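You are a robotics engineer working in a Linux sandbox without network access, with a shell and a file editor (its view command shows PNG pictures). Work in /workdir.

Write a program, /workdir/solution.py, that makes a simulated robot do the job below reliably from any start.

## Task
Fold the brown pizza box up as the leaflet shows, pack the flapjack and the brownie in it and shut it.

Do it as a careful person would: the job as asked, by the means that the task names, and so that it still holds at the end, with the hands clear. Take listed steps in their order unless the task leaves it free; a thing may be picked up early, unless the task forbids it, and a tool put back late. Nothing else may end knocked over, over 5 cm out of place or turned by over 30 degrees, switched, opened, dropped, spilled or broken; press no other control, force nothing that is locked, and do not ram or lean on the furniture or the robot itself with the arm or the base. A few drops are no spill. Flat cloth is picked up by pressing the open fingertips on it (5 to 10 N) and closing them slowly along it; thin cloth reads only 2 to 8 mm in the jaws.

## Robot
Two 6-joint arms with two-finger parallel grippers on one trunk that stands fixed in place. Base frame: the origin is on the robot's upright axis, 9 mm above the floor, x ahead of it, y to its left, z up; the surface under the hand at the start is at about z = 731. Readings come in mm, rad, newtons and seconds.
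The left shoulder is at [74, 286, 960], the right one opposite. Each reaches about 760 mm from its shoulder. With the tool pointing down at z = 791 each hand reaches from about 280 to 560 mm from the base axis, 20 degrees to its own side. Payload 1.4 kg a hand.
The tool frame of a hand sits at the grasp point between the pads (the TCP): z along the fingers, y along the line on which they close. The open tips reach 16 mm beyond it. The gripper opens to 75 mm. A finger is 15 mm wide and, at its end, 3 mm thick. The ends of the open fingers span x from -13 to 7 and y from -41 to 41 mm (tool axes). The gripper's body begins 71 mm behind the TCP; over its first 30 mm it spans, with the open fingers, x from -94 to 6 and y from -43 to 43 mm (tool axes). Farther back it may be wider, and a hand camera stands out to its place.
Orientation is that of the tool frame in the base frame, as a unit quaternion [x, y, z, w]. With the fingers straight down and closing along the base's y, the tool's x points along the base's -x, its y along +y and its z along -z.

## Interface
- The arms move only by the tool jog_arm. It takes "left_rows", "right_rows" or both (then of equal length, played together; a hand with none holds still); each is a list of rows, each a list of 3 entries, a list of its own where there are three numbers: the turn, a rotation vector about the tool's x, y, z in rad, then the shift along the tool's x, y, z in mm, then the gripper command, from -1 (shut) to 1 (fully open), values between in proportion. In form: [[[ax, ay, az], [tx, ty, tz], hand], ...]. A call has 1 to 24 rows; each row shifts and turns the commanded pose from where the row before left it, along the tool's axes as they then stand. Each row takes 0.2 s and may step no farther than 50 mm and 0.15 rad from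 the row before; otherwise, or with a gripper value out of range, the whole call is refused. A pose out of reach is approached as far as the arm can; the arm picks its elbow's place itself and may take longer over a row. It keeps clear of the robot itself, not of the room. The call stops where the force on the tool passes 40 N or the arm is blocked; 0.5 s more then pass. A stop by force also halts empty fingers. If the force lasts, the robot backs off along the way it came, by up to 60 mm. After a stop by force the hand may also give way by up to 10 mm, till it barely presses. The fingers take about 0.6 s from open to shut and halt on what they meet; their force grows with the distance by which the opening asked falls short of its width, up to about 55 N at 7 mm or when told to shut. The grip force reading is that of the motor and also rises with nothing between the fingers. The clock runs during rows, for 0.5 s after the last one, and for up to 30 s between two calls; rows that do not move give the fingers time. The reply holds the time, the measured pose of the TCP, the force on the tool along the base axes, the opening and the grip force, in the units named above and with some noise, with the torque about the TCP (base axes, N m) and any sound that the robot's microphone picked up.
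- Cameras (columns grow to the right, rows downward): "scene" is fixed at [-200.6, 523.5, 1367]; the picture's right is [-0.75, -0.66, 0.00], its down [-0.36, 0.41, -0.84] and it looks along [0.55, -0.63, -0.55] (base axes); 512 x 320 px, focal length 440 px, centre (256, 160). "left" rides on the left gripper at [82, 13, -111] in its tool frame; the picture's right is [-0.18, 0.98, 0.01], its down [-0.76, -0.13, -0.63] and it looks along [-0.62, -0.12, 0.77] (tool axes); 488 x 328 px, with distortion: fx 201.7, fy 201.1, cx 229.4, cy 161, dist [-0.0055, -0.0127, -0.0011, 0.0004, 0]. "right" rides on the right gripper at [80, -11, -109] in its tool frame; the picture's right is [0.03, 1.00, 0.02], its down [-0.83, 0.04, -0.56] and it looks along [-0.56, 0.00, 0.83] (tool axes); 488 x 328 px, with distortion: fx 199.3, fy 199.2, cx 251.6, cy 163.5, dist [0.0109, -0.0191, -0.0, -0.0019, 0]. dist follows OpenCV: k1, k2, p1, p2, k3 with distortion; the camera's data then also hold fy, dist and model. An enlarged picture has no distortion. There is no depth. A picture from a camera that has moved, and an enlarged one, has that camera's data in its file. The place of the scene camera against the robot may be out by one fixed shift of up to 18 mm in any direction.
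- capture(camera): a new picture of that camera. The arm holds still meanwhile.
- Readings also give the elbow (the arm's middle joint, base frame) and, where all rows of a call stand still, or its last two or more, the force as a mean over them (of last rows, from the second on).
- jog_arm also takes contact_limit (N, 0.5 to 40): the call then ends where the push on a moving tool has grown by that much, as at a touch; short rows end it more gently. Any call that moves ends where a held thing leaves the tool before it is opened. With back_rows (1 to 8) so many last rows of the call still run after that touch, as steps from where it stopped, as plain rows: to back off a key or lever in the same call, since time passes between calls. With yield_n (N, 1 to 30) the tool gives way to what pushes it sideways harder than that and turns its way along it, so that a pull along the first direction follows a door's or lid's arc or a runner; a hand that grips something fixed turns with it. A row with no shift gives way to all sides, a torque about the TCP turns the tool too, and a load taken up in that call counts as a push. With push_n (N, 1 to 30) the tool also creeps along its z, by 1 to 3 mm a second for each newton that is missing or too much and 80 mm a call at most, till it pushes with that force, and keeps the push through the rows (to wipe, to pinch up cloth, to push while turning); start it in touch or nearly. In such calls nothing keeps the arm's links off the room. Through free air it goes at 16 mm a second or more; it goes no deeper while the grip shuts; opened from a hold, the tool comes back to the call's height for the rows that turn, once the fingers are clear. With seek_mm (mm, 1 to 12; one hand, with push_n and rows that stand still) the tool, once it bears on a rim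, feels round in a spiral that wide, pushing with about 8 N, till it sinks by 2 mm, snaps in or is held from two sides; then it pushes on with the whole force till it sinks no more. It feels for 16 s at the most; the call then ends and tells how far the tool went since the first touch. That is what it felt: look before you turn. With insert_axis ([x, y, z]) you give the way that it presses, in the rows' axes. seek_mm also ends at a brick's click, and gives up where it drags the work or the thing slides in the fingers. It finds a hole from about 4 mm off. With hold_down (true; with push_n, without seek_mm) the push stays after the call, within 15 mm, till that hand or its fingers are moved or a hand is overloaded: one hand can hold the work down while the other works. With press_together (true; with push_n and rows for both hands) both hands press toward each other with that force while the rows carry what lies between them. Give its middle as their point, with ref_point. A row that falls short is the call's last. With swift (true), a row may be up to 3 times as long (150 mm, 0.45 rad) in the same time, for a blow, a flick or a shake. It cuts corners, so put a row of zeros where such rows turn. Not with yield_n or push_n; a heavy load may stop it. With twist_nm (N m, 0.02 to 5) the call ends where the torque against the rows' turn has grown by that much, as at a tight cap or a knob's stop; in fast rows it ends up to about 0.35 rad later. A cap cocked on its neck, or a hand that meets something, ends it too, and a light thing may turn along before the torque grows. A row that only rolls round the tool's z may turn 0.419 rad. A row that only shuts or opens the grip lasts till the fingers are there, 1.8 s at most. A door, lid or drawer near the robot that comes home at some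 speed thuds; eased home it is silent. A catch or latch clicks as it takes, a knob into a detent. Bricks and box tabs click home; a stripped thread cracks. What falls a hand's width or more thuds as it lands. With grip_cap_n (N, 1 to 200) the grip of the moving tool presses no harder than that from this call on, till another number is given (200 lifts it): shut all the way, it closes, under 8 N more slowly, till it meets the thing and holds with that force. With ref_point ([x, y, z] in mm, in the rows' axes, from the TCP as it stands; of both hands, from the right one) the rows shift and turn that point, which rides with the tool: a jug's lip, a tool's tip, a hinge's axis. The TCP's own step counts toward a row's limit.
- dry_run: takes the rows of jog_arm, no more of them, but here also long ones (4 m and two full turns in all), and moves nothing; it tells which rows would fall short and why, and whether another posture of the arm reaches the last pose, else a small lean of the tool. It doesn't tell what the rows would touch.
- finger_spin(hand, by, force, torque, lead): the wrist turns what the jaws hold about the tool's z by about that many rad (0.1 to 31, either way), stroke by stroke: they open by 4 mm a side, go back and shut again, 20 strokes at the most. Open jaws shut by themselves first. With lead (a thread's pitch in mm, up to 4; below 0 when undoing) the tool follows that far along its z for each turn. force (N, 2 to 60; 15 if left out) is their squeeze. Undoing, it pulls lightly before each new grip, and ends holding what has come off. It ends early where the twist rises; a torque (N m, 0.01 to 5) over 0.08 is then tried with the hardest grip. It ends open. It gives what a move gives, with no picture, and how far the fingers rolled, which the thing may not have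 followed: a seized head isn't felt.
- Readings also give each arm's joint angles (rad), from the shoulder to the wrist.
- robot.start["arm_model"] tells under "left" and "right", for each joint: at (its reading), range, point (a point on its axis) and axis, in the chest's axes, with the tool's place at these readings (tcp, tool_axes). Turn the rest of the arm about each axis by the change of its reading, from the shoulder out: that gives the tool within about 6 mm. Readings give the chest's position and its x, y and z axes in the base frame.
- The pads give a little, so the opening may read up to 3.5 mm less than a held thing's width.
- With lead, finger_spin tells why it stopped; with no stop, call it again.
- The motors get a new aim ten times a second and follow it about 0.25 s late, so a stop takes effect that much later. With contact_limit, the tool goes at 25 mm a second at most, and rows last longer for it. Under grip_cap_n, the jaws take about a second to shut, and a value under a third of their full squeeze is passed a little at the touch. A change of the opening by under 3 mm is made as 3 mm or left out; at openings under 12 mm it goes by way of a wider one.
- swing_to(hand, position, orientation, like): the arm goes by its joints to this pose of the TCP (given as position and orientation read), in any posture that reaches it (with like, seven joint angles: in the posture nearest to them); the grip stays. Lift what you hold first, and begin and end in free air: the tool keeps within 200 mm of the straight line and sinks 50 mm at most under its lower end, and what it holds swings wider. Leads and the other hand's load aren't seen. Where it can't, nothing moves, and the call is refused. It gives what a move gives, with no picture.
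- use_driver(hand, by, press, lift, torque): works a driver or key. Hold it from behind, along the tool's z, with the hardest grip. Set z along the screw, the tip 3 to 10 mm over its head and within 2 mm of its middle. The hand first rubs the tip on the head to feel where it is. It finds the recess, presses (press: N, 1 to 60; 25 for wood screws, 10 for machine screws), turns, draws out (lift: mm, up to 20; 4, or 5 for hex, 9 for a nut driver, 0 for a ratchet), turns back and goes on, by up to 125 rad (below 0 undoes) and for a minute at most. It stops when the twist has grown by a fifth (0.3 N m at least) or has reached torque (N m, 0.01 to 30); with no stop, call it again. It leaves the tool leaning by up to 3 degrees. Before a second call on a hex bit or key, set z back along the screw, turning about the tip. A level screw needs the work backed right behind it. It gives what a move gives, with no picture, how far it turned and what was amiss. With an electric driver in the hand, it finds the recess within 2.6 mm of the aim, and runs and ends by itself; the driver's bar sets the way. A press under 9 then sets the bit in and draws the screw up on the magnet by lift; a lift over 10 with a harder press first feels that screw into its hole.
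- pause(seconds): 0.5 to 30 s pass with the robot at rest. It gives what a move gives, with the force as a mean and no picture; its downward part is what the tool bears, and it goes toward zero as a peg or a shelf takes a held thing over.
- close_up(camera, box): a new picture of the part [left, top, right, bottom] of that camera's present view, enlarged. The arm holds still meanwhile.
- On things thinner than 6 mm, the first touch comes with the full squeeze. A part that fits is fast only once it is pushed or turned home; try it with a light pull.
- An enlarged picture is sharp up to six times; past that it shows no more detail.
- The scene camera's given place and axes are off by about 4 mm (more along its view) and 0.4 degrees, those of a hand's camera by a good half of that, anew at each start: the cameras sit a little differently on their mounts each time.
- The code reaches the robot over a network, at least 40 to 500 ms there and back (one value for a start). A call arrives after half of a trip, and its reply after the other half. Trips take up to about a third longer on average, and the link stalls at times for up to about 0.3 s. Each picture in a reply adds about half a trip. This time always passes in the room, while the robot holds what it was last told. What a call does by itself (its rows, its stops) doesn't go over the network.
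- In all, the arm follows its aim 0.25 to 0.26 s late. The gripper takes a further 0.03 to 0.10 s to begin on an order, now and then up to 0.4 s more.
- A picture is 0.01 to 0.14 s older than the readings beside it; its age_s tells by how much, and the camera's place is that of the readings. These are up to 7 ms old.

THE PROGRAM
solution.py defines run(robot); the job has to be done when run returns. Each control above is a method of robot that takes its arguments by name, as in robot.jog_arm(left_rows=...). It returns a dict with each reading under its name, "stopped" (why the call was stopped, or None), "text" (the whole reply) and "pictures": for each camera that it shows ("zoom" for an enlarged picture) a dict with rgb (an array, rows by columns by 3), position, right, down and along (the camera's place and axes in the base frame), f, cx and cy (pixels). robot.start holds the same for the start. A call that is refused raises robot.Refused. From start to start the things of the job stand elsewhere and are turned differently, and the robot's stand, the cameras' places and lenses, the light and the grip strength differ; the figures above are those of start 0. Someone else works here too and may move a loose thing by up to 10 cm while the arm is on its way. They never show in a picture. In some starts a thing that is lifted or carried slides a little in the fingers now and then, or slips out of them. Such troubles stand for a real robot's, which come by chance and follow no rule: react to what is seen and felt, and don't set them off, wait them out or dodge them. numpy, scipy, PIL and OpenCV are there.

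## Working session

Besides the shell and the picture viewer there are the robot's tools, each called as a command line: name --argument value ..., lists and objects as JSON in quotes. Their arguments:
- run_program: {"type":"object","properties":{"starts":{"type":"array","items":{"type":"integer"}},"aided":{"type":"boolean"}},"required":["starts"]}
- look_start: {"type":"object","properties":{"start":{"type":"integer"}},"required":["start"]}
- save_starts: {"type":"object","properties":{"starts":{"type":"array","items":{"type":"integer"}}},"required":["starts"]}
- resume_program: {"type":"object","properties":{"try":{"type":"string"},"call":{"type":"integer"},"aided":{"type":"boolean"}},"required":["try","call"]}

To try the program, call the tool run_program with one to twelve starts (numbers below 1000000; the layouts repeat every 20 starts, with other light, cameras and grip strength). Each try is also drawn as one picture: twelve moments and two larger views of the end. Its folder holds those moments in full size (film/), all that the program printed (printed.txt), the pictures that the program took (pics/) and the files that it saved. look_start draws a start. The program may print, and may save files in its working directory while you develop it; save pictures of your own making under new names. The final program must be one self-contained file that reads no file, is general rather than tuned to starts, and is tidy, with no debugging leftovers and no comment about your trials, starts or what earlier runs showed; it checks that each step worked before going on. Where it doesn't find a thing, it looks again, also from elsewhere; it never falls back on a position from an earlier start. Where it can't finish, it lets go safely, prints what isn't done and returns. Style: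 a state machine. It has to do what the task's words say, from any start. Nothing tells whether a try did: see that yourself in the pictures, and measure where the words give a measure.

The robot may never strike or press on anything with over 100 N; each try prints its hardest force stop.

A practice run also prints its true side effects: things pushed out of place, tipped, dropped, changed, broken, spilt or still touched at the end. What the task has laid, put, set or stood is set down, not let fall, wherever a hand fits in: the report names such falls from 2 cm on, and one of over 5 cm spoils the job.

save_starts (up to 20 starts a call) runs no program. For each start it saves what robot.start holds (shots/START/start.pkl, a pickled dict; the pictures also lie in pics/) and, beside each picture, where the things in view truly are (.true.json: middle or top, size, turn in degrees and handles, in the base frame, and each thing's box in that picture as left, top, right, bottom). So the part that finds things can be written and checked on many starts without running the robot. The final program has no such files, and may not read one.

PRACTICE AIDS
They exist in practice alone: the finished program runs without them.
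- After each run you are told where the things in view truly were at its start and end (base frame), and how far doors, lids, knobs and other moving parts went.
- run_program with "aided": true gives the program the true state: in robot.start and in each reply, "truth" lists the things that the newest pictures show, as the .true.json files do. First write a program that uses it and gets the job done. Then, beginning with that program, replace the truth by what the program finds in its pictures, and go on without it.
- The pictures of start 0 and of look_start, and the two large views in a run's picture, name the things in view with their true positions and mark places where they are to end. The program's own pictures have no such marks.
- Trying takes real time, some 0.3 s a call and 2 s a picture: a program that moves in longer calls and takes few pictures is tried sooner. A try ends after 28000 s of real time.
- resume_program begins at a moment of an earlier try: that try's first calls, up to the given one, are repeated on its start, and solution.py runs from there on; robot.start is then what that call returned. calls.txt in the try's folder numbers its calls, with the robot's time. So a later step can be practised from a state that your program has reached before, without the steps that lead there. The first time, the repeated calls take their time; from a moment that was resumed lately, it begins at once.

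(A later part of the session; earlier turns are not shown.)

```bash
cd /workdir && cat dev/rig.py dev/arm.py
```

```text
from belief import *  #DEV
from clear import *  #DEV
from collections import Counter
from contextlib import contextmanager, suppress

PARKED = np.array([-0.25, 0.1, 1.6, 1.3, 1.57, 0.0])
RAISED = np.array([0.25, 1.45, 1.25])       # shoulder, elbow and wrist with the hand high above everything
ARMS_APART, AIMS_APART = 24.0, 15.0
MOST_LACK = 13.0
MOST_STRAIN = 0.42      # rad by which a joint can be held back before its motor gives up


class Rehearsed(Exception):
    """Ends the rehearsal of a stroke, with the room that the hands would lack."""


class Rig(Belief):
    """Moves both arms and keeps them clear of each other, of the robot, of the box and of the other things."""

    def __init__(self, robot):
        super().__init__(robot.start)
        self.robot, self.heard, self.things = robot, "", {}
        self.rehearsing, self.chosen = False, Counter()

    # Motion

    def jog(self, aims, checked, **options):
        """Makes one call of the robot, unless it tells beforehand that a row would fall short."""
        before = {arm: arm.aim for arm in aims}
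        rows = {arm.side + "_rows": [arm.row(*aim) for aim in its] for arm, its in aims.items()}
        if checked and "fall short" in self.robot.dry_run(**rows)["text"]:
            debug('! dry', self.robot.dry[:150], round(sphere_gap(*[arm_spheres(a, a.aim, a.opening) for a in self.arms])))  #DEV
            for arm in aims:
                arm.let_be()
                arm.aim = before[arm]
            raise OutOfReach("a hand would come too near to the robot")
        reply = self.robot.jog_arm(**rows, **options)
        for arm in self.arms:
            arm.read(reply)
        if reply.get('heard'): debug('! sound', reply['heard'])  #DEV
        self.heard += reply.get("heard") or ""
        return reply

    def send(self, aims, rest=1, checked=True, **options):
        """Plays the arms' aims together, and some rows of rest. Card that springs away from a finger stops
        the robot as a lost load would; the move then goes on from there."""
        aims = {arm: arm.spaced(its) for arm, its in aims.items()}
        count = max(map(len, aims.values())) + rest
        aims = {arm: its + its[-1:] * (count - len(its)) for arm, its in aims.items()}
        for first in range(0, count, 24):
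            reply = self.jog({arm: its[first:first + 24] for arm, its in aims.items()}, checked, **options)
            stopped = reply["stopped"] or ""
            if "left the tool" in stopped and not (self.left.holding or self.right.holding):
                debug('!', stopped[:60])  #DEV
                row = re.search(r"row (\d+)", stopped)
                done = first + (int(row[1]) - 1 if row else 0)
                remaining = {arm: aims[arm][done:] if arm in aims else [(arm.aim, arm.opening)] for arm in self.arms}
                for arm in self.arms:
                    arm.aim = arm.q.copy()
                return self.send(remaining, 1, checked, **options)
            if stopped or "out of reach" in reply["text"]:
                for arm in self.arms:
                    arm.let_be() if stopped else self.reset(arm)
                raise Trouble("a move was cut short: %s" % (stopped or "out of reach"))

    def play(self, steps, **options):
        for arm, its in steps.items():
            if min(arm.chain.margin(q) for q, _, _ in its) < 0.01:
                debug(min((q for q, _, _ in its), key=arm.chain.margin).round(2).tolist())  #DEV
                raise OutOfReach("the %s hand can't reach" % arm.side)
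        self.send({arm: arm.aims(its) for arm, its in steps.items()}, **options)

    def go(self, arm, *ways, **options):
        self.play({arm: arm.lines(ways)}, **options)

    def wait(self, seconds):
        for _ in range(int(np.ceil(seconds / 30))):
            reply = self.robot.pause(seconds=float(seconds / np.ceil(seconds / 30)))
            for arm in self.arms:
                arm.read(reply)

    def reset(self, arm):
        """Tells the robot anew, as an absolute pose, that an arm is meant to be where it is."""
        debug('! reset', arm.side, (1000 * (arm.aim - arm.q)).round())  #DEV
        arm.let_be()
        T = arm.chain.pose(arm.aim)
        with suppress(self.robot.Refused):
            arm.read(self.robot.swing_to(hand=arm.side, position=T[:3, 3].tolist(), like=np.insert(arm.aim, 2, 0).tolist(),
                                         orientation=Rotation.from_matrix(T[:3, :3]).as_quat().tolist()))

    def trim(self, arm, within=0.8):
        """Nudges a hand in free air until it is where it was asked to be."""
        for _ in range(5):
            if np.linalg.norm(apply(arm.pose(), TIP) - apply(arm.goal(), TIP)) < within:
                break
            self.send({arm: [arm.trimmed_aim()]})

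    def follow(self, arm, ways, axes, low, high, force, slack=5.0):
        """Goes through the waypoints against a load, which is learned on the way in each waypoint's own axes
        and kept within bounds. The waypoints go along when the box and the hand that holds it give way.
        Gives how many of them were reached before the hand stuck or slipped off."""
        force, holder = np.array(force, float), self.other(arm)
        held = apply(holder.pose(), TIP)

        def lag_behind(way, R):
            pose = frame(origin=(apply(holder.pose(), TIP) - held) * [1, 1, 0]) @ way.pose
            return pose, R.T @ (apply(pose, way.at) - apply(arm.pose(), way.at))

        for reached, (way, R) in enumerate(zip(ways, axes)):
            pose, lag = lag_behind(way, R)
            for tries in range(12 if lag[0] > 0 or way is ways[-1] else -1, -1, -1):
                try:
                    self.go(arm, Way(pose, way.opening, R @ force, way.step, way.at))
                except OutOfReach:
                    return reached
                pose, lag = lag_behind(way, R)
                debug("follow", reached, force, lag, (pose - way.pose)[:2, 3], watch(self))  #DEV
                if abs(lag[1]) > 25:
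                    return reached
                lag[0] += max(abs(lag[1]) - 10, 0)
                give = (R.T @ arm.chain.jacobian(arm.q, way.at)[:3]) ** 2 @ (1 / STIFFNESS)
                was, force = force, np.clip(force + 0.7 * lag / give, low, high)
                if lag[0] < slack and (abs(force[1] - was[1]) * give[1] < slack or lag[0] < -slack):
                    break
                if lag[0] >= slack and (was[0] >= high[0] or not tries):
                    return reached
        return len(ways)

    # Planning

    def other(self, arm):
        return self.left if arm is self.right else self.right

    @contextmanager
    def supposing(self, angles):
        """Lets moves be planned for the box as it is going to be."""
        present, self.angles = self.angles, {**self.angles, **angles}
        try:
            yield
        finally:
            self.angles = present

    def rehearse(self, stroke, place):
        """The room that the hands would lack for a stroke if the box lay at a place. Nothing moves."""
        present, self.places[-1], self.rehearsing = self.places[-1], place, True
        try:
            stroke()
        except Rehearsed as rehearsed:
            return rehearsed.args[0]
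        finally:
            self.places[-1], self.rehearsing = present, False

    def gaps_at(self, place):
        """The distance from each of the other things if the box lay at a place."""
        frames = panel_frames(self.angles)
        outline = [apply(frames[name], [*ends[0], 0]) for name, ends in zip(LINE_PANELS, LINE_ENDS)]
        return {name: block_gap(apply(lying(*place, TABLE), outline), block) for name, block in self.things.items()}

    def can_slide(self, to):
        """Whether the box gets to a place without pushing the other things."""
        gaps = np.array([list(self.gaps_at(place).values()) for place in np.linspace(self.places[-1], to, 5)])
        return (gaps >= np.minimum(gaps[0], 8)).all()

    def cramp(self, spheres, touch=(), aloft=True):
        """By how many mm an arm would lack room from the robot, the box, the other things and the table; aloft,
        also from whatever else may lie on the table."""
        local = np.c_[apply(inverse(self.box()), spheres[:, :3]), spheres[:, 3]]
        fingers, frames = 2 * len(FINGER), panel_frames(self.angles)
        gaps = panel_gaps(local, frames)
        standing = [gaps[name][:fingers].min() for name, T in frames.items()
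                    if touch is not None and name not in touch and T[2, 2] < 0.98]
        heights = local[:, 2] - local[:, 3]
        lacks = [trunk_lack(spheres), 14 - min(gap[fingers:].min() for gap in gaps.values()),
                 58 - heights.min() if aloft else 16 - heights[fingers:].min(), 2 * (9 - min(standing, default=9))]
        lacks += [max(6 - block_gap(spheres[:fingers], block), 14 - block_gap(spheres[fingers:], block))
                  for name, block in self.things.items() if name not in (touch or ())]
        self.why = lacks  #DEV
        return max(0, *lacks)

    def rate(self, arm, plan, options):
        """For each option whose waypoints, plan(option), the arm can reach: the lack of room, the option, and the
        spheres that the arm fills, truly and as it is told, which is what the robot keeps clear. Options count
        less if they come late or were chosen for this stroke before."""
        for rank, option in enumerate(options):
            worst, filled, told = 0, [], []
            for way in plan(option):
                q = arm.joints_for(way.pose)
                aim = q + arm.press_angles(q, way.push)
                margin = min(arm.chain.margin(q), 0.1 + arm.chain.margin(aim), 0.15 + MOST_STRAIN - np.abs(aim - q).max())
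                worst = max(worst, 120 * (0.15 - margin))
                if worst <= MOST_LACK:
                    filled.append(arm_spheres(arm, q, way.opening))
                    told.append(arm_spheres(arm, aim, way.opening) if way.push.any() else filled[-1])
                    worst = max(worst, trunk_lack(told[-1]), 0 if way.on_box else self.cramp(filled[-1], way.touch, False))
                if worst > MOST_LACK:
                    if os.environ.get('WHY'): print(option, len(filled), round(worst), np.round(getattr(self, "why", 0)), q.round(2).tolist())  #DEV
                    break
            else:
                worst += 2 * rank / len(options) + min(2 * self.chosen[option], 5)
                yield worst, option, [spheres[spheres[:, 3] > 2.5] for spheres in map(np.vstack, (filled, told))]

    def choose(self, arm, plan, options):
        """The first of the options that leave an arm most room to work alone; the other one is parked."""
        others = arm_spheres(self.other(arm), PARKED, FULL_OPEN)
        best, least = None, MOST_LACK + 4
        for lack, option, (spheres, _) in self.rate(arm, plan, options):
            if os.environ.get('WHY'): print(option, lack, sphere_gap(spheres, others))  #DEV
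            lack += max(0, ARMS_APART - sphere_gap(spheres, others))
            if lack < least:
                best, least = [option], lack
            if least < 2:
                break
        self.settle(best, least)
        self.park(self.other(arm))
        return best[0]

    def choose_both(self, arm, plan, options, others_plan, others_options):
        """An option for each arm, such that they can work side by side."""
        firsts, seconds = (sorted(self.rate(*its), key=lambda rated: rated[0]) for its in
                           ((arm, plan, options), (self.other(arm), others_plan, others_options)))
        best, least = None, MOST_LACK + 4
        for first, second in sorted(product(firsts[:60], seconds[:80]), key=lambda pair: pair[0][0] + pair[1][0]):
            lack = first[0] + second[0]
            if lack >= least:
                break
            for stride in (5, 1):
                if lack < least:
                    gaps = [sphere_gap(some[::stride], others[::stride]) for some, others in zip(first[2], second[2])]
                    lack = first[0] + second[0] + max(0, ARMS_APART - gaps[0], 1.5 * (AIMS_APART - gaps[1]))
            if os.environ.get('WHY'): print('pair', first[1], second[1], round(first[0]), round(second[0]), [round(sphere_gap(*s)) for s in zip(first[2], second[2])])  #DEV
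            if lack < least:
                best, least = (first[1], second[1]), lack
        self.settle(best, least)
        return best

    def settle(self, choice, lack):
        if self.rehearsing:
            raise Rehearsed(lack)
        debug("! choose", "", choice, round(lack, 1))  #DEV
        if choice is None:
            raise Trouble("the hands have no room to work")
        self.chosen.update(choice)

    def travel(self, arm, q, opening=FULL_OPEN, first=False):
        """Takes a hand through free air to these joint angles, over the box and round the other arm,
        which is parked if this one goes first and finds it in the way."""
        other = self.other(arm)
        others = arm_spheres(other, other.q, other.width)

        def raised(q, by):
            return np.r_[q[0], q[1:4] + by * (RAISED - q[1:4]), q[4:]]

        def lack(route):
            passed = (arm_spheres(arm, a + share * (b - a), opening)
                      for a, b in zip(route, route[1:]) for share in np.arange(0.05, 1, 0.1))
            return max(max(self.cramp(spheres), ARMS_APART - sphere_gap(spheres, others)) for spheres in passed)

        best, least = None, np.inf
        for by in (0, 0.2, 0.45, 0.7, 1):
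            route = [arm.wanted] + [raised(arm.wanted, by), raised(q, by)] * (by > 0) + [q]
            cost = lack(route) + 2 * by
            if cost < least:
                best, least = route, cost
            if cost < 2 * by + 1:
                break
        if first and least > 4:
            self.park(other)
            return self.travel(arm, q, opening)
        if least > 10: debug("! travel", arm.side, round(least), max([round(self.cramp(arm_spheres(arm, a + t * (b - a), opening))), i, round(t, 2), np.argmax(self.why).item()] for i, (a, b) in enumerate(zip(best, best[1:])) for t in np.arange(0.05, 1, 0.1).tolist()))  #DEV
        if least > 22:
            raise Trouble("the %s hand has no free way" % arm.side)
        self.play({arm: arm.sweep(best, opening)}, rest=2)

    def park(self, arm):
        if not np.allclose(arm.wanted, PARKED):
            self.travel(arm, PARKED)

    def hover(self, arm, way, height=85.0, first=True):
        """Takes a hand to a height over a waypoint."""
        lift = TABLE + height - apply(way.pose, TIP)[2]
        self.travel(arm, arm.joints_for(frame(origin=lift * UP) @ way.pose), way.opening, first)

    def lift_off(self, arm, height=85.0):
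        """Stops pressing, where the hand has got to, and raises it as straight as its joints allow."""
        here = frame(arm.goal()[:3, :3], (arm.pose() if arm.push.any() else arm.goal())[:3, 3])
        lift = max(TABLE + height - apply(here, TIP)[2], 10)
        steps = arm.lines([Way(frame(origin=6 * UP) @ here, step=10), Way(frame(origin=lift * UP) @ here, step=15)])
        self.play({arm: [(arm.chain.clipped(q), *rest) for q, *rest in steps]})
        if np.abs(arm.aim - arm.q).max() > 0.075:
            self.reset(arm)

    def back_out(self, arm):
        """Lets go of the card and draws a hand back above the box: along its fingers, or else upward."""
        for back in (-arm.pose()[:3, 2], UP, unit((0.6, 0, 1))):
            here = arm.pose()
            length = (TABLE + 100 - apply(here, TIP)[2]) / max(back[2], 0.6)
            if length > 25:
                ways = [Way(here, min(arm.width + 14, FULL_OPEN), step=4), Way(frame(origin=length * back) @ here, step=8)]
                with suppress(Trouble):
                    self.send({arm: arm.aims(arm.lines(ways))}, checked=False)
            self.reset(arm)
            if length <= 25:
                return
from box import *  #DEV

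FULL_OPEN = 75.0
DRAG = np.array([7, 21, 15, 13, 15, 15]) * 1e-3         # rad by which friction lets each joint trail
STIFFNESS = np.array([80, 80, 80, 10, 10, 10]) * 1e3    # N mm / rad
TIP = np.array([0.0, 0.0, 16.0])
UP = np.array([0.0, 0.0, 1.0])

# An arm's unknown errors: foot turn and shift, joint zeros, sag under weight, play, hand turn and shift.
ERROR_MEAN = np.r_[0, -0.02, 0, 0, 0, 0, [0] * 6, 0.008, 0, 0.008, 0.015, 0.003, [0.001] * 5, [0] * 6]
ERROR_SPREAD = np.r_[[0.008] * 3, [12] * 3, 0.015, 0.02, 0.02, 0.05, 0.03, 0.07, 0.015, 0.015, 0.015, 0.02,
                     [0.001] * 6, [0.005] * 3, [1.5] * 3]


class Trouble(Exception):
    """A step did not work."""


class OutOfReach(Trouble):
    """The robot can't make a move."""


class Way:
    """A waypoint: true hand pose, opening, force to press with at a point of the hand, mm per row, the only
    standing panels and things that may be touched (None: any panel), and whether the box is no obstacle at all."""

    def __init__(self, pose, opening=None, push=(0, 0, 0), step=20.0, at=TIP, touch=None, on_box=False):
        self.pose, self.opening, self.step, self.at, self.touch, self.on_box = pose, opening, step, at, touch, on_box
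        self.push = np.r_[push, np.cross(pose[:3, :3] @ (at - TIP), push)]


class Arm:
    """One arm: what it was told, what it reads, and where its hand truly is."""

    def __init__(self, side, start):
        self.side = side
        self.chain = Chain(start["arm_model"][side], np.array(start["chest position"]))
        self.errors = ERROR_MEAN.copy()
        self.aim = np.array(start["arm_model"][side]["at"])[JOINTS]
        self.opening, self.push, self.lead = FULL_OPEN, np.zeros(6), np.zeros(6)
        self.holding = False
        self.read(start)
        self.wanted = self.q.copy()
        self.mount = inverse(self.chain.pose(self.aim)) @ camera_frame(start["pictures"][side])
        self.lens = self.mount.copy()

    def read(self, reply):
        q = np.array(reply[self.side + "_joint angles"])[JOINTS]
        J = self.chain.jacobian(q)[:3]
        miss = np.array(reply[self.side + "_position"]) - self.chain.pose(q)[:3, 3]
        self.q = q + J.T @ np.linalg.solve(J @ J.T + 4e4 * np.eye(3), miss)
        self.width = reply[self.side + "_gripper_width"]
        self.force = np.array(reply.get(self.side + "_mean force", reply[self.side + "_wrist_force"]))

    def let_be(self):
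        """Takes the place that the arm has got to as the one that it was told."""
        self.aim, self.wanted, self.push, self.lead = self.q.copy(), self.q.copy(), np.zeros(6), np.zeros(6)

    def back_drag(self, q):
        """The friction against turning each joint backward; the shoulder then lifts the arm's weight."""
        reach = np.linalg.norm((self.chain.pose(q)[:3, 3] - self.chain.points[0])[:2])
        return np.r_[DRAG[0], 0.003 + 6e-5 * reach, DRAG[2:]]

    def strain(self):
        """To which side of its play each joint is drawn, from -1 to 1."""
        return np.clip((self.aim - self.q) / DRAG, -1, 1)

    def corrected(self, q, strain=0.0, slopes=False):
        """True hand pose at these joint readings; with slopes, also its change (hand axes) with each error."""
        e, chain = self.errors, self.chain
        lever = -chain.jacobian(q, (-44, 0, -90))[2] / [1, 400, 300, 100, 100, 1]
        bends = np.hstack([np.eye(6), np.diag(lever)[:, 1:5], -np.eye(6) * strain])
        true = q + bends @ e[6:22]
        R = turn(e[:3])
        T = frame(R, e[3:6] + chain.points[1] - R @ chain.points[1]) @ chain.pose(true) @ frame(turn(e[22:25]), e[25:])
        if not slopes:
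            return T
        J = chain.jacobian(true)
        back = T[:3, :3].T
        foot = np.block([[back, np.zeros((3, 3))], [back @ np.cross(np.eye(3), T[:3, 3] - chain.points[1]).T, back]])
        return T, np.hstack([foot, np.vstack([back @ R @ J[3:], back @ R @ J[:3]]) @ bends, np.eye(6)])

    def pose(self):
        return self.corrected(self.q, self.strain())

    def goal(self):
        """The pose that was last asked for."""
        return self.corrected(self.wanted)

    def joints_for(self, pose):
        read = pose
        for _ in range(3):
            q = self.chain.solve(read)
            read = self.chain.pose(q) @ inverse(self.corrected(q)) @ pose
        return self.chain.solve(read)

    def press_angles(self, q, push):
        return self.chain.jacobian(q, TIP).T @ push / STIFFNESS

    def lines(self, ways):
        """Steps (joints, opening, push) along straight lines through the waypoints."""
        T, opening, push, steps = self.goal(), self.opening, self.push, []
        for way in ways:
            to_open = opening if way.opening is None else way.opening
            swing = np.linalg.norm(turn_vector(T[:3, :3].T @ way.pose[:3, :3]))
            length = max(np.linalg.norm(way.pose[:3, 3] - T[:3, 3]), 100 * swing, abs(to_open - opening) / 2,
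                         2 * np.linalg.norm((way.push - push)[:3]))
            count = max(1, int(np.ceil(max(length / way.step, swing / 0.09) - 1e-3)))
            for share in np.arange(1, count + 1) / count:
                steps.append((self.joints_for(blend(T, way.pose, share)), opening + share * (to_open - opening),
                              push + share * (way.push - push)))
            T, opening, push = way.pose, to_open, way.push
        return steps

    def sweep(self, route, opening=FULL_OPEN):
        """Steps along straight lines of the joints, eased at both ends."""
        legs = (np.abs(np.diff(route, axis=0)) / [0.06, 0.06, 0.06, 0.08, 0.08, 0.09]).max(1) + 1e-6
        count = int(legs.sum()) + 2
        gone = legs.sum() * (1 - np.cos(np.pi * np.arange(1, count + 1) / count)) / 2
        joints = np.array([np.interp(gone, np.r_[0, legs.cumsum()], angles) for angles in np.transpose(route)])
        return [(q, opening, np.zeros(6)) for q in joints.T]

    def aims(self, steps):
        """What to tell the joints and the fingers for these steps; each joint is led by what friction takes back."""
        aims = []
        for q, opening, push in steps:
            self.lead = np.clip(self.lead + 5 * (q - self.wanted), -0.95 * self.back_drag(q), 0.95 * DRAG)
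            self.wanted, self.opening, self.push = q, opening, push
            aims.append((q + self.lead + self.press_angles(q, push), opening))
        return aims

    def trimmed_aim(self):
        """An aim that takes up what each joint still lacks."""
        lack = self.wanted - self.q + self.errors[16:22] * self.strain()
        drag = np.where(lack > 0, DRAG, self.back_drag(self.q))
        lead = np.sign(lack) * np.clip((self.aim - self.q) * np.sign(lack), 0.75 * drag, 1.6 * drag)
        self.lead = np.where(np.abs(lack) > 0.0012, lead, self.aim - self.wanted)
        return self.wanted + self.lead, self.opening

    def spaced(self, aims):
        """The aims within the joints' ranges, with more between those that lie over a row apart."""
        spaced, A = [], self.chain.pose(self.aim)
        for aim, opening in aims:
            aim = self.chain.clipped(aim)
            B = self.chain.pose(aim)
            spin, shift = np.linalg.norm(twist(inverse(A) @ B).reshape(2, 3), axis=1)
            count = int(max(shift / 48, spin / 0.145)) + 1
            spaced += [(self.chain.solve(blend(A, B, i / count)), opening) for i in range(1, count)] + [(aim, opening)]
            A = B
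        return spaced

    def row(self, aim, opening):
        step = twist(inverse(self.chain.pose(self.aim)) @ self.chain.pose(aim))
        self.aim = aim
        return [step[:3].tolist(), step[3:].tolist(), float(np.clip(2 * opening / FULL_OPEN - 1, -1, 1))]
```

```bash
cd /workdir && cat d.sh; ./d.sh 064_start40 "look\|reset\|follow" | cut -c1-210
```

```text
#!/bin/bash
# d.sh run [grep -v pattern] : debug lines
d=$(ls -d runs/*$1|tail -1)
grep -v "${2:-xxxx}" $d/debug.txt | tr -s ' ' | sed "s/'//g; s/front ear/fe/g; s/back ear/be/g; s/\[ /[/g; s/\. / /g; s/\.\]/]/g; s/ \]/]/g" | cut -c1-220
[0] == survey 1 t=0
[15] lens right [-0.9 0.7 1.4]
[43] lens left [1.9 -2 -1.1]
[68] leaflet 512.0 -264.0 -6 0.22
[74] == sides 1 t=148
[74] ! choose ((side+, 15, 0, 1, 3.9), ((-65, 40), 115, 38, -1)) 1.6
[89] loaded -0 box [9 0 -0] tilt 0 tip [101.9 14 0.2] err [-7.7 -1 -1.6] F [15 0 6] w 50.9
[117] seen [313 -226 -14] side+ 17(13)
[117] == sides 2 t=229
[117] ! choose ((side+, -55, 10, 1, 12), ((-45, 60), 65, 15, 1)) 0.8
[158] bent side+ 136
[174] seen [308 -227 -16] side+ 82(82)
[174] == sides 3 t=375
[174] ! place pry_up [308 -227 -16] [380 -160 -4] 2.3 2
[174] ! choose [(side+, 0, 0, 1, -2)] 0.0
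[203] seen [380 -160 -4] side+ 81(82)
[203] == sides 4 t=420
[203] ! choose ((side-, 0, -30, -1, 5.3), ((40, 25), 90, 30, -1)) 2.3
[222] loaded -0 box [9 1 0] tilt 0 tip [-107.3 2.7 5.1] err [2.5 -1.7 0.2] F [-12 -2 12] w 50.6
[246] seen [379 -159 -4] side- 1(0)
[246] == sides 5 t=497
[246] ! choose ((side-, 0, -30, -1, 3.9), ((40, 45), 115, 45, -1)) 3.2
[267] loaded 0 box [9 1 0] tilt 0 tip [-106.5 2.9 4.5] err [3.2 -1.4 0.3] F [-14 -2 10] w 50.9
[291] seen [383 -159 -3] side- 4(4)
[291] == sides 6 t=583
[291] ! choose ((side-, 15, -30, -1, 5.3), ((40, 45), 115, 30, -1)) 2.6
[308] loaded 4 box [10 1 0] tilt 0 tip [-107.4 17.8 5] err [2.4 -1.5 0.2] F [-12 -1 11] w 50.6
[330] seen [381 -158 -2] side- 5(5)
[330] == sides 7 t=662
[330] ! place pry_up [381 -158 -2] None 2.1 31
[330] ! choose ((side-, 0, -30, -1, 5.3), ((40, 45), 115, 38, -1)) 5.1
[351] loaded 4 box [9 1 0] tilt 0 tip [-106.7 1.8 5.1] err [3.1 -2.6 0.2] F [-18 -0 14] w 51.0
[385] seen [382 -158 -2] side- 8(8)
[385] == sides 8 t=777
[385] ! place pry_up [382 -158 -2] None 2.8 31
[385] ! choose ((side-, 0, -30, -1, 3.9), ((40, 45), 90, 30, -1)) 5.8
[410] loaded 8 box [10 1 0] tilt 0 tip [-107.1 3.7 4.4] err [2.6 -0.6 0.2] F [-13 -3 14] w 50.7
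[440] seen [381 -157 -2] side- 14(15)
[440] == sides 9 t=891
[440] ! choose ((side-, -55, 0, -1, 12), ((25, 60), 90, 30, -1)) 0.9
[483] bent side- 140
[503] seen [382 -156 -1] side- 84(84)
[503] == sides 10 t=1047
[504] == ears 1 t=1047
[504] ! choose ((90, 0), ((0, 80), 65, 15, 1)) 0.7
[535] ear be+ 4
[549] seen [381 -157 -2] be+ 4(4)
[549] == ears 2 t=1126
[549] ! choose ((-90, 26), ((0, 55), 65, 0, 1)) 1.0
[576] ear be+ 7
[594] seen [380 -157 -2] be+ 5(4)
[594] == ears 3 t=1202
[594] ! choose ((90, -10), ((0, 55), 65, 15, 1)) 1.1
[617] ear be+ 154
[633] seen [381 -157 -2] side+ 73(73) be+ 88(88)
[633] == ears 4 t=1268
[633] ! choose ((120, 0), ((0, 80), 65, 0, 1)) 0.4
[654] ear be- 135
[670] seen [380 -156 -1] side- 78(78) be- 78(78)
[670] == ears 5 t=1338
[670] ! place tuck_ear [380 -156 -1] None 14.0 31
[670] ! choose None 17.0
[670] ! TROUBLE the hands have no room to work [ears, work, tuck_ear, take_stand, choose_both, settle]
[670] == ears 6 t=1338
[680] seen [380 -157 -2] 
[680] ! place tuck_ear [380 -157 -2] None 14.0 31
[680] ! choose None 17.0
[680] ! TROUBLE the hands have no room to work [ears, work, tuck_ear, take_stand, choose_both, settle]
[680] == ears 7 t=1379
[690] seen [381 -157 -2] 
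[690] ! place tuck_ear [381 -157 -2] None 11.0 31
[690] ! choose ((90, 26), ((0, -80), -180, 0, -1)) 14.0
[721] ear fe+ 165
[735] seen [380 -156 -2] fe+ 98(95)
[735] == ears 8 t=1514
[735] ! choose ((90, 26), ((0, -55), -140, 0, -1)) 1.0
[762] ear fe- 146
[778] seen [380 -157 -2] fe- 85(86)
[778] == ears 9 t=1583
[779] == front_wall 1 t=1583
[779] ! choose ((inner, 0, 0, 1, 4.1), ((0, -30), -40, 0, 1)) 0.1
[802] loaded 0 0 -0 71 77 95 86 box [10 0 -0] tilt 0 tip [-0.5 163.3 2.2] err [-0.5 -5.1 0.5] F [-7 16 9] w 48.6
[832] seen [381 -158 -2] front 6(0) top -9(-0) inner -5(0) fe+ 100(95)
[832] == front_wall 2 t=1665
[832] ! choose ((inner, 0, 0, 1, 5.5), ((-20, -30), -40, 0, 1)) 0.3
[849] loaded 0 -0 0 71 77 95 86 box [9 0 0] tilt 0 tip [3.8 163 3.2] err [3.8 -5.4 0.9] F [-6 17 8] w 48.6
[881] seen [379 -159 -2] front 6(0) top -9(-0) inner -5(-0) fe+ 100(95)
[881] == front_wall 3 t=1750
[881] ! choose ((inner, 0, -10, 1, 5.5), ((0, -60), -65, 15, -1)) 1.3
[904] loaded 0 -0 -0 71 77 95 86 box [10 0 0] tilt 0 tip [3.9 164.4 3.7] err [-1 -4.1 0.6] F [-2 11 11] w 48.3
[934] seen [381 -159 -2] front 6(0) top -9(0) inner -5(0) fe+ 101(95)
[934] == front_wall 4 t=1842
[934] ! choose ((inner, 0, -10, 1, 4.1), ((0, -60), -115, 30, -1)) 1.5
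[957] loaded 0 0 0 71 77 95 86 box [10 0 0] tilt 0 tip [7.6 162.6 3.9] err [2.7 -5.8 1.3] F [-3 15 9] w 48.6
[991] seen [382 -160 -2] front 7(0) top -9(-0) inner -7(0) fe+ 100(95) be- 85(77)
[991] == front_wall 5 t=1937
[991] ! choose ((inner, 0, -40, 1, 4.1), ((0, -30), -180, 0, -1)) 1.9
[1010] loaded 0 -0 0 71 77 95 86 box [9 0 0] tilt 0 tip [2.2 163.2 5.8] err [-1.6 -5.5 0.9] F [-2 11 12] w 48.6
[1025] ! dry left hand would fall short: row 1 (row 1: the arm would meet the other arm; short by 4.0 mm and 0.017 rad; no clear posture reaches the last pose from 14
[1041] seen [382 -161 -2] front 6(-0) top 8(0) inner -21(0) fe+ 101(95) be- 83(77)
[1041] == front_wall 6 t=2022
[1041] ! choose ((inner, 0, -40, 1, 5.5), ((-20, -30), -180, 0, -1)) 2.1
[1064] loaded 0 0 0 71 77 95 86 box [9 0 0] tilt 0 tip [1.1 162.1 6.7] err [-2.7 -6.6 1.2] F [-4 15 14] w 48.8
[1071] ! dry left hand would fall short: row 2 (row 2: the arm would meet the other arm; short by 4.0 mm and 0.0 rad; no clear posture reaches the last pose from h 14
[1087] seen [381 -161 -2] front 6(0) top -9(0) inner -5(1) fe+ 100(95)
[1087] == front_wall 7 t=2104
[1087] ! choose ((inner, 0, -20, 1, 5.5), ((0, -60), -140, 30, -1)) 2.1
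[1104] loaded 0 0 0 71 77 95 86 box [10 1 0] tilt 0 tip [4 164.1 4.8] err [-0.7 -4.5 0.8] F [-3 12 11] w 48.6
[1132] seen [382 -160 -2] front 6(0) top -9(0) inner -5(0) fe+ 101(95)
[1132] == front_wall 8 t=2186
[1132] ! choose ((inner, 0, -20, 1, 4.1), ((-20, -30), -115, 38, -1)) 2.3
[1137] end t=2206 wall=3602 cpu=248
```

```bash
cd /workdir && cat dev/dbg.py dev/box.py
```

```text
from truth import *  #DEV
from viz import *  #DEV
from job import *  #DEV
import pickle, os, copy, time, zlib, base64, io, traceback
np.set_printoptions(precision=1, suppress=True, linewidth=200)
_DBG={'n':0,'txt':[],'robot':None,'rec':[],'base':0,'troubles':0}
CK=None; OPT={}
def now():
    R=_DBG['robot']; return _DBG['base']+len(R.log)-1 if R else 0
def debug(*a):
    _DBG['txt'].append(' '.join(map(str,('[%d]'%now(),)+a)))
    if _DBG['robot'] is None: print(_DBG['txt'][-1])
class Log:
    def __init__(s,robot): s.r=robot; s.start=robot.start; s.Refused=robot.Refused; s.log=[('start',{},robot.start)]; s.truth=truth_of(robot.start); s.t=0
    def __getattr__(s,n):
        if n.startswith('__'): raise AttributeError(n)
        def f(**k):
            if len(s.log)>1 and time.time()-s.log[1][2]['wall']>OPT.get('wall',4200): raise Stop
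            r=getattr(s.r,n)(**k)
            if n=='dry_run': s.dry=r['text']
            s.log.append((n,k,{**r,'pictures':{},'wall':time.time(),'cpu':time.process_time()})); s.truth=truth_of(r) or s.truth; s.t=r.get('time_s',s.t); return r
        return f
def _strip(o):
    if isinstance(o,dict): return {k:(np.zeros_like(v) if k=='rgb' else _strip(v)) for k,v in o.items()}
    return o
class _P(pickle.Pickler):
    def persistent_id(s,o):
        if isinstance(o,Log): return 'robot'
        if callable(o) and hasattr(o,'__name__') and globals().get(o.__name__) is o and o.__module__==Log.__module__: return o.__name__
class _U(pickle.Unpickler):
    def persistent_load(s,p): return _DBG['robot'] if p=='robot' else globals()[p]
def save(state,name):
    R=_DBG['robot']
    if R is None: return
    f=io.BytesIO(); _P(f).dump((state,_strip(R.start),now(),_DBG.get('B0')))
    open('%s_%d.ck'%(name,now()),'wb').write(base64.b64encode(zlib.compress(f.getvalue())))
def restore():
    R=_DBG['robot']
    if CK is None: return None
    state,start,_DBG['base'],_DBG['B0']=_U(io.BytesIO(zlib.decompress(base64.b64decode(CK)))).load()
    if R: R.start=start
    return state
class Stop(Exception): pass
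def turn_begins(job):
    R=_DBG['robot']; name=job.STATES[job.state][0]
    debug('==',name,job.turns,'t=%.0f'%(R.t if R else 0))
    if job.rig.things: save(job,name)
    if job.turns>OPT.get('turns',99): raise Stop
def stage_done(job):
    snap(job.rig,(0,-60,30),300,job.STATES[job.state-1][0])
    if job.STATES[job.state-1][0]==OPT.get('until'): raise Stop
def troubled(e):
    debug('! TROUBLE',str(e)[:200],[f.name for f in traceback.extract_tb(e.__traceback__)[1:]]); _DBG['troubles']+=1
    if _DBG['troubles']>OPT.get('troubles',6): raise Stop
def run(robot):
    robot=_DBG['robot']=Log(robot)
    try: main(robot)
    except Stop: pass
    finally:
        L=robot.log; debug('end t=%.0f wall=%.0f cpu=%.0f'%(robot.t,time.time()-L[min(1,len(L)-1)][2].get('wall',0),time.process_time()))
        pickle.dump(L,open('log.pkl','wb')); open('debug.txt','w').write('\n'.join(_DBG['txt'])+'\n')
        for k in range(0,len(_DBG['rec']),16): pickle.dump(_DBG['rec'][k:k+16],open('rec%02d.pkl'%(k//16),'wb'))
def main(robot):
    job=restore() or Job(robot)
    if 'only' in OPT: job.STATES=[s for s in Job.STATES if s[0] in OPT['only'].split(',')]
    if CK: job.turns=0; job.rig.worked=list(getattr(job.rig,'worked',[])); job.choices={}; job.rig.chosen=Counter()
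    if 'do' in OPT: exec(OPT['do'])
    job.run()
def truth():
    R=_DBG['robot']; t=R.truth if R else {}
    return true_box(t) if 'floor' in t else (None,{n:x['now'] for n,x in t.items() if 'now' in x})
def record(rig,picture,*args,kind='box'):
    R=_DBG['robot']; P={k:v for k,v in picture.items() if k not in('log','free','drawn','bars')}
    _DBG['rec'].append(dict(kind=kind,call=now(),picture=P,args=copy.deepcopy(args),truth=R.truth,box=rig.box()))
def place_of(B): return np.r_[B[:2,3],np.degrees(np.arctan2(B[1,0],B[0,0]))]
def report(rig,arm,picture,f):
    B,ang=truth(); _DBG.setdefault('ang',{}).update(ang)
    debug('look',arm.side[0],'%d/%.2f'%(len(f.match),f.match.mean() if len(f.match) else 0),'%.2f'%f.weakest,'d',np.degrees(np.linalg.norm(f.shift[:3])).round(1),np.linalg.norm(f.shift[3:]).round(1),place_of(rig.box()).round(),'' if B is None else (place_of(B)-place_of(rig.box())).round())
def shape_report(rig,views):
    ang=_DBG['ang']; _DBG['rec'].append(dict(kind='shape',call=now(),views=[({k:v for k,v in p.items() if k not in('log','free','drawn')},c) for p,_,c in views],ang=dict(ang),found=dict(rig.angles),worked=rig.worked))
    debug('seen',place_of(rig.box()).round(),' '.join('%s %.0f(%.0f)'%(n,a,ang.get(n,np.nan)) for n,a in rig.angles.items() if n in rig.worked or abs(a-ang.get(n,a))>5 or abs(a-_DBG.get('was',{}).get(n,a))>5)); _DBG['was']=dict(rig.angles)
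def bar_error(rig,top):
    t=_DBG['robot'].truth; B=truth()[0]; B=_DBG['Bl']=_DBG.get('Bl') if B is None else B
    E=[]
    for n in ('flapjack','brownie'):
        if n in t and B is not None:
            d=inverse(inverse(rig.box())@top)@inverse(B)@lying(*t[n]['centre'][:2],np.radians(t[n]['yaw']),t[n]['centre'][2]+10)
            E.append((np.linalg.norm(d[:3,3]),n,np.r_[d[:3,3],(place_of(d)[2]+90)%180-90]))
    return '%s %s'%min(E)[1:] if E else ''
def snap(rig,P,w=60,tag=''):
    if not _DBG['robot']: return
    s=rig.robot.start['pictures']['scene']; P=apply(rig.box(),P); c=apply(inverse(camera_frame(s)),P)
    x,y=to_pixels(s,c); w=w*s['f']/c[2]
    try: r=rig.robot.close_up(camera='scene',box=[max(0,int(x-w)),max(0,int(y-w*.625)),min(512,int(x+w)),min(320,int(y+w*.625))])
    except rig.robot.Refused: return
    im=r['pictures']['zoom']['rgb'][...,::-1]; im=(255*(im/255.)**.8).astype('uint8'); cv2.putText(im,'%d %s'%(now(),tag),(5,20),0,.6,(255,0,0),2); cv2.imwrite('sn%04d.jpg'%now(),im)
def tell(rig,tag='',arm=None):
    if not _DBG['robot']: return
    B,ang=truth(); o=[watch(rig)]
    if B is not None: o+=['box',(place_of(B)-place_of(rig.box())).round(),'tilt',_DBG['robot'].truth['floor'].get('tilt')]
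    if arm is not None:
        I=inverse(rig.box()); o+=['tip',apply(I@arm.pose(),TIP),'err',apply(I@arm.pose(),TIP)-apply(I@arm.goal(),TIP),'F',(I[:3,:3]@arm.force).round(),'w',arm.width]
    debug(tag,*o)
def watch(rig):
    if not _DBG['robot']: return ''
    ang=truth()[1]; names=list(rig.worked)
    if 'top' in names: names+=['side+','side-','front ear+','front ear-']
    if 'lid' in names: names+=['wing+','wing-']
    return ' '.join(('%.1f' if OPT.get('fine') else '%.0f')%ang.get(n,np.nan) for n in names)
from kin import *  #DEV
from scipy.spatial import ConvexHull

# The blank, in mm, lying flat: u runs across it, v toward its front, from the middle of its floor.
CARD = 3.0
SIDE_U, SIDE_END = 86.5, 134.5
FLOOR_V, EAR_V = 91.5, 88.3
TOP_V, INNER_V, INNER_END = 139.5, 146.5, 192.0
LID_V, FLAP_V, FLAP_END = -139.7, -313.0, -352.6
WING_U, WING_END = 82.4, 121.9


def across(*corners):
    """Outline that is symmetric across the blank, from its corners on the +u side."""
    return list(corners) + [(-u, v) for u, v in reversed(corners)]


def blank_panels():
    """name: (parent, point on the crease, direction from the crease into the panel, outline)."""
    panels = {
        "floor": (None, None, None, across((SIDE_U, -FLOOR_V), (SIDE_U, FLOOR_V))),
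        "front": ("floor", (0, FLOOR_V), (0, 1), across((SIDE_U, FLOOR_V), (87.8, 97), (87.8, TOP_V))),
        "top": ("front", (0, TOP_V), (0, 1), across((83.5, TOP_V), (83.5, INNER_V))),
        "inner": ("top", (0, INNER_V), (0, 1), across(
            (83.5, INNER_V), (80, INNER_END), (64.5, INNER_END), (63.5, 195), (31.5, 195), (30.5, INNER_END))),
        "back": ("floor", (0, -FLOOR_V), (0, -1), across((SIDE_U, -FLOOR_V), (SIDE_U, LID_V))),
        "lid": ("back", (0, LID_V), (0, -1), across((WING_U, LID_V), (WING_U, FLAP_V))),
        "flap": ("lid", (0, FLAP_V), (0, -1), across((77, FLAP_V), (65.5, FLAP_END))),
    }
    for tag, s in (("+", 1), ("-", -1)):
        def mirrored(*corners):
            return [(s * u, v) for u, v in corners]
        panels["side" + tag] = ("floor", (s * SIDE_U, 0), (s, 0), mirrored(
            (SIDE_U, -EAR_V), (SIDE_END, -EAR_V), (SIDE_END, EAR_V), (SIDE_U, EAR_V)))
        panels["front ear" + tag] = ("side" + tag, (s * 111, EAR_V), (0, 1), mirrored(
            (90, EAR_V), (90, 147.5), (122.5, 147.5), (132.6, 128), (132.6, EAR_V)))
        panels["back ear" + tag] = ("side" + tag, (s * 111, -EAR_V), (0, -1), mirrored(
            (90, -EAR_V), (90, -143.3), (122.5, -143.3), (132.6, -124), (132.6, -EAR_V)))
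        panels["wing" + tag] = ("lid", (s * WING_U, -240), (s, 0), mirrored(
            (WING_U, -146.5), (90.5, -148), (100, -154.5), (108, -165), (WING_END, -190), (WING_END, -291),
            (WING_U, -306)))
    return panels


PANELS = blank_panels()
CREASES = [name for name in PANELS if name != "floor"]
HULLS = {name: ConvexHull(panel[3]).equations for name, panel in PANELS.items()}


def depth_of(name):
    """How far a panel reaches from its crease, without tabs."""
    _, point, direction, outline = PANELS[name]
    return np.sort((np.array(outline) - point) @ direction)[-5 if name == "inner" else -1]


def panel_frames(angles):
    """Where each panel of the flat blank goes when the creases stand at these angles (degrees)."""
    frames = {"floor": np.eye(4)}
    for name in CREASES:
        parent, point, (du, dv), _ = PANELS[name]
        hinge = about(np.array([*point, CARD / 2]), (dv, -du, 0), np.radians(angles.get(name, 0.0)))
        frames[name] = frames[parent] @ hinge
    return frames


def carried_by(creases):
    """The panels that move when these creases bend."""
    moved = []
    for name in CREASES:
        if name in creases or PANELS[name][0] in moved:
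            moved.append(name)
    return moved


def camera_frame(picture):
    axes = np.array([picture["right"], picture["down"], picture["along"]]).T
    return frame(Rotation.from_matrix(axes).as_matrix(), picture["position"])


def to_pixels(picture, points):
    """Pixel columns and rows of points that are given in the camera's own axes."""
    xy = points[..., :2] / np.maximum(points[..., 2:], 1.0)
    if picture.get("dist") is not None:
        k1, k2, p1, p2, k3 = picture["dist"]
        x, y = xy[..., 0], xy[..., 1]
        r2 = np.minimum(x * x + y * y, 2.6)
        gain = 1 + r2 * (k1 + r2 * (k2 + r2 * k3))
        xy = np.stack([x * gain + 2 * p1 * x * y + p2 * (r2 + 2 * x * x),
                       y * gain + p1 * (r2 + 2 * y * y) + 2 * p2 * x * y], -1)
    return xy * [picture["f"], picture.get("fy", picture["f"])] + [picture["cx"] - 0.5, picture["cy"] - 0.5]
```

```bash
cd /workdir && ./d.sh 064_start40 "look\|reset" | awk -F'[][]' '($2>=85 && $2<=118) || ($2>=222 && $2<=440) || ($2>=800 && $2<=935)' | grep -v "==\|place" | cut -c1-120
```

```text
[89] loaded -0 box [9 0 -0] tilt 0 tip [101.9 14 0.2] err [-7.7 -1 -1.6] F [15 0 6] w 50.9
[91] follow 0 [2 11 0] [0.7 -7.8 -1.6] [-0.3 -0] 8
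[93] follow 1 [2.3 11 -0.2] [0.2 -8.2 -1.8] [-0.4 -0] 16
[95] follow 2 [2.4 11 -0.4] [2.4 -9.3 -2.1] [-0.6 -0] 20
[97] follow 3 [3.9 11 -0.7] [1.8 -9.4 -1.9] [-0.7 -0.1] 26
[99] follow 4 [5.1 11 -0.9] [-0.6 -9.3 -2.1] [-0.7 -0.1] 34
[117] seen [313 -226 -14] side+ 17(13)
[117] ! choose ((side+, -55, 10, 1, 12), ((-45, 60), 65, 15, 1)) 0.8
[222] loaded -0 box [9 1 0] tilt 0 tip [-107.3 2.7 5.1] err [2.5 -1.7 0.2] F [-12 -2 12] w 50.6
[224] follow 0 [2 11 0] [0.6 -3.2 0.9] [0.3 -0.1] 5
[226] follow 1 [2.2 11 0.2] [-0.1 -3.3 0.7] [0.3 -0.1] 14
[228] follow 2 [2.1 11 0.5] [-29.6 -65.3 -5] [0.3 -0.1] 0
[246] seen [379 -159 -4] side- 1(0)
[246] ! choose ((side-, 0, -30, -1, 3.9), ((40, 45), 115, 45, -1)) 3.2
[267] loaded 0 box [9 1 0] tilt 0 tip [-106.5 2.9 4.5] err [3.2 -1.4 0.3] F [-14 -2 10] w 50.9
[269] follow 0 [2 13 0] [-0.9 -4.8 1.1] [0.6 0.4] 6
[271] follow 1 [1.8 13 0.3] [-1.4 -4.8 0.7] [0.7 0.4] 15
[273] follow 2 [1.4 13 0.5] [1.2 -4.9 0.8] [0.7 0.4] 19
[275] follow 3 [1.7 13 0.7] [-50 -73.6 -3.1] [1 0.7] 4
[291] seen [383 -159 -3] side- 4(4)
[291] ! choose ((side-, 15, -30, -1, 5.3), ((40, 45), 115, 30, -1)) 2.6
[308] loaded 4 box [10 1 0] tilt 0 tip [-107.4 17.8 5] err [2.4 -1.5 0.2] F [-12 -1 11] w 50.6
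[310] follow 0 [2 10 0] [0.6 -2.5 0.3] [0.1 0] 9
[312] follow 1 [2.2 10 0.1] [-0.3 -3 0.6] [0.1 0] 18
[314] follow 2 [2.1 10 0.2] [-35.5 -66.2 -8.3] [-0.1 0.1] 5
[330] seen [381 -158 -2] side- 5(5)
[330] ! choose ((side-, 0, -30, -1, 5.3), ((40, 45), 115, 38, -1)) 5.1
[351] loaded 4 box [9 1 0] tilt 0 tip [-106.7 1.8 5.1] err [3.1 -2.6 0.2] F [-18 -0 14] w 51.0
[353] follow 0 [2 14 0] [0.2 -4 0.8] [0.4 -0.1] 9
[355] follow 1 [2.1 14 0.2] [-0.7 -4.4 0.6] [0.3 -0] 18
[357] follow 2 [1.9 14 0.4] [2.7 -4.3 0.7] [0.3 -0] 21
[359] follow 3 [2.5 14 0.6] [6.3 -5.1 1.2] [0.6 -0] 18
[361] follow 3 [3.7 14 0.9] [5.9 -5.3 1.2] [0.6 0.1] 18
[363] follow 3 [4.8 14 1.3] [4.8 -5.3 1.3] [0.6 0.1] 20
[365] follow 4 [5.7 14 1.6] [7.3 -5.7 1.2] [0.7 0.1] 22
[367] follow 4 [6.9 14 2] [5.8 -5.8 1.4] [0.7 0.1] 23
[369] follow 4 [7.9 14 2] [4.9 -5.6 1.3] [0.7 0.1] 24
[385] seen [382 -158 -2] side- 8(8)
[385] ! choose ((side-, 0, -30, -1, 3.9), ((40, 45), 90, 30, -1)) 5.8
[410] loaded 8 box [10 1 0] tilt 0 tip [-107.1 3.7 4.4] err [2.6 -0.6 0.2] F [-13 -3 14] w 50.7
[412] follow 0 [2 11 0] [-0.7 -3 -0.7] [0.1 0.1] 15
[414] follow 1 [1.8 11 -0.2] [-1.9 -3.4 -1] [0.1 0.1] 24
[416] follow 2 [1.3 11 -0.5] [1.5 -3.7 -0.6] [0.1 0] 28
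[418] follow 3 [1.7 11 -0.7] [5.6 -4.6 -0.4] [0.1 -0] 29
[420] follow 3 [2.7 11 -0.8] [4.7 -4.6 -0.1] [0.2 -0] 30
[422] follow 4 [3.7 11 -0.8] [4.3 -5.1 -0.2] [0.2 -0] 35
[440] seen [381 -157 -2] side- 14(15)
[440] ! choose ((side-, -55, 0, -1, 12), ((25, 60), 90, 30, -1)) 0.9
[802] loaded 0 0 -0 71 77 95 86 box [10 0 -0] tilt 0 tip [-0.5 163.3 2.2] err [-0.5 -5.1 0.5] F [-7 16 9] w 48.6
[804] follow 0 [2 11 0] [-2.5 -4.7 0.5] [-0 -0.1] 2 2 2 71 77 95 86
[806] follow 1 [1.4 11 0] [-1.6 -4.6 0.7] [0 -0.2] 0 7 7 71 77 95 86
[808] follow 2 [1.1 11 0.1] [2 -4.6 0.8] [0 -0.2] -0 9 8 71 77 95 86
[810] follow 3 [1.5 11 0.2] [6.5 -5.3 0.8] [0 -0.3] -0 9 9 71 77 95 86
[812] follow 3 [2.7 11 0.3] [5.2 -5 0.7] [0 -0.3] 0 9 9 71 77 95 86
[814] follow 3 [3.6 11 0.3] [3.8 -4.7 0.6] [0 -0.3] 1 9 9 71 77 95 86
[816] follow 4 [4.3 11 0.4] [1.1 -2.9 0.5] [0 -0.3] 4 11 10 71 77 95 86
[832] seen [381 -158 -2] front 6(0) top -9(-0) inner -5(0) fe+ 100(95)
[832] ! choose ((inner, 0, 0, 1, 5.5), ((-20, -30), -40, 0, 1)) 0.3
[849] loaded 0 -0 0 71 77 95 86 box [9 0 0] tilt 0 tip [3.8 163 3.2] err [3.8 -5.4 0.9] F [-6 17 8] w 48.6
[851] follow 0 [2 13 0] [-4.5 -5.2 -3.8] [0 -0.2] 3 2 2 71 77 95 86
[853] follow 1 [1 13 -0.3] [-0.2 -5.4 -3.5] [0 -0.2] -0 6 6 71 77 95 86
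[855] follow 2 [0.9 13 -0.7] [2.8 -5.6 -3.2] [0 -0.2] -0 8 8 71 77 95 86
[857] follow 3 [1.5 13 -1] [7.1 -6.5 -3] [0 -0.3] -0 8 8 71 77 95 86
[859] follow 3 [2.7 13 -1.3] [6.3 -6.6 -2.9] [-0 -0.1] 0 8 8 71 77 95 86
[861] follow 3 [3.9 13 -1.6] [6.3 -6.9 -2.8] [-0 -0.1] 0 8 8 71 77 95 86
[863] follow 3 [5 13 -1.9] [3.8 -6.2 -2.8] [-0 -0.1] 1 9 8 71 77 95 86
[865] follow 4 [5.7 13 -2] [1.3 -5.2 -2.7] [-0 -0.1] 2 12 12 71 77 95 86
[881] seen [379 -159 -2] front 6(0) top -9(-0) inner -5(-0) fe+ 100(95)
[881] ! choose ((inner, 0, -10, 1, 5.5), ((0, -60), -65, 15, -1)) 1.3
[904] loaded 0 -0 -0 71 77 95 86 box [10 0 0] tilt 0 tip [3.9 164.4 3.7] err [-1 -4.1 0.6] F [-2 11 11] w 48.3
[906] follow 0 [2 10 0] [-1.7 -4.1 0.7] [-0.1 -0.1] 2 2 2 71 77 95 86
[908] follow 1 [1.6 10 0.1] [-1.3 -3.9 1.2] [0.1 -0.2] 1 6 6 71 77 95 86
[910] follow 2 [1.4 10 0.2] [2.2 -3.7 1.1] [0.1 -0.4] 1 8 7 71 77 95 86
[912] follow 3 [1.8 10 0.3] [6.1 -4.3 1.3] [0.2 -0.4] 1 8 7 71 77 95 86
[914] follow 3 [2.8 10 0.4] [4 -3.5 1.1] [0.2 -0.4] 3 8 7 71 77 95 86
[916] follow 4 [3.5 10 0.5] [4.1 -2.5 1.1] [0.2 -0.6] 5 8 8 71 77 95 86
[934] seen [381 -159 -2] front 6(0) top -9(0) inner -5(0) fe+ 101(95)
[934] ! choose ((inner, 0, -10, 1, 4.1), ((0, -60), -115, 30, -1)) 1.5
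```

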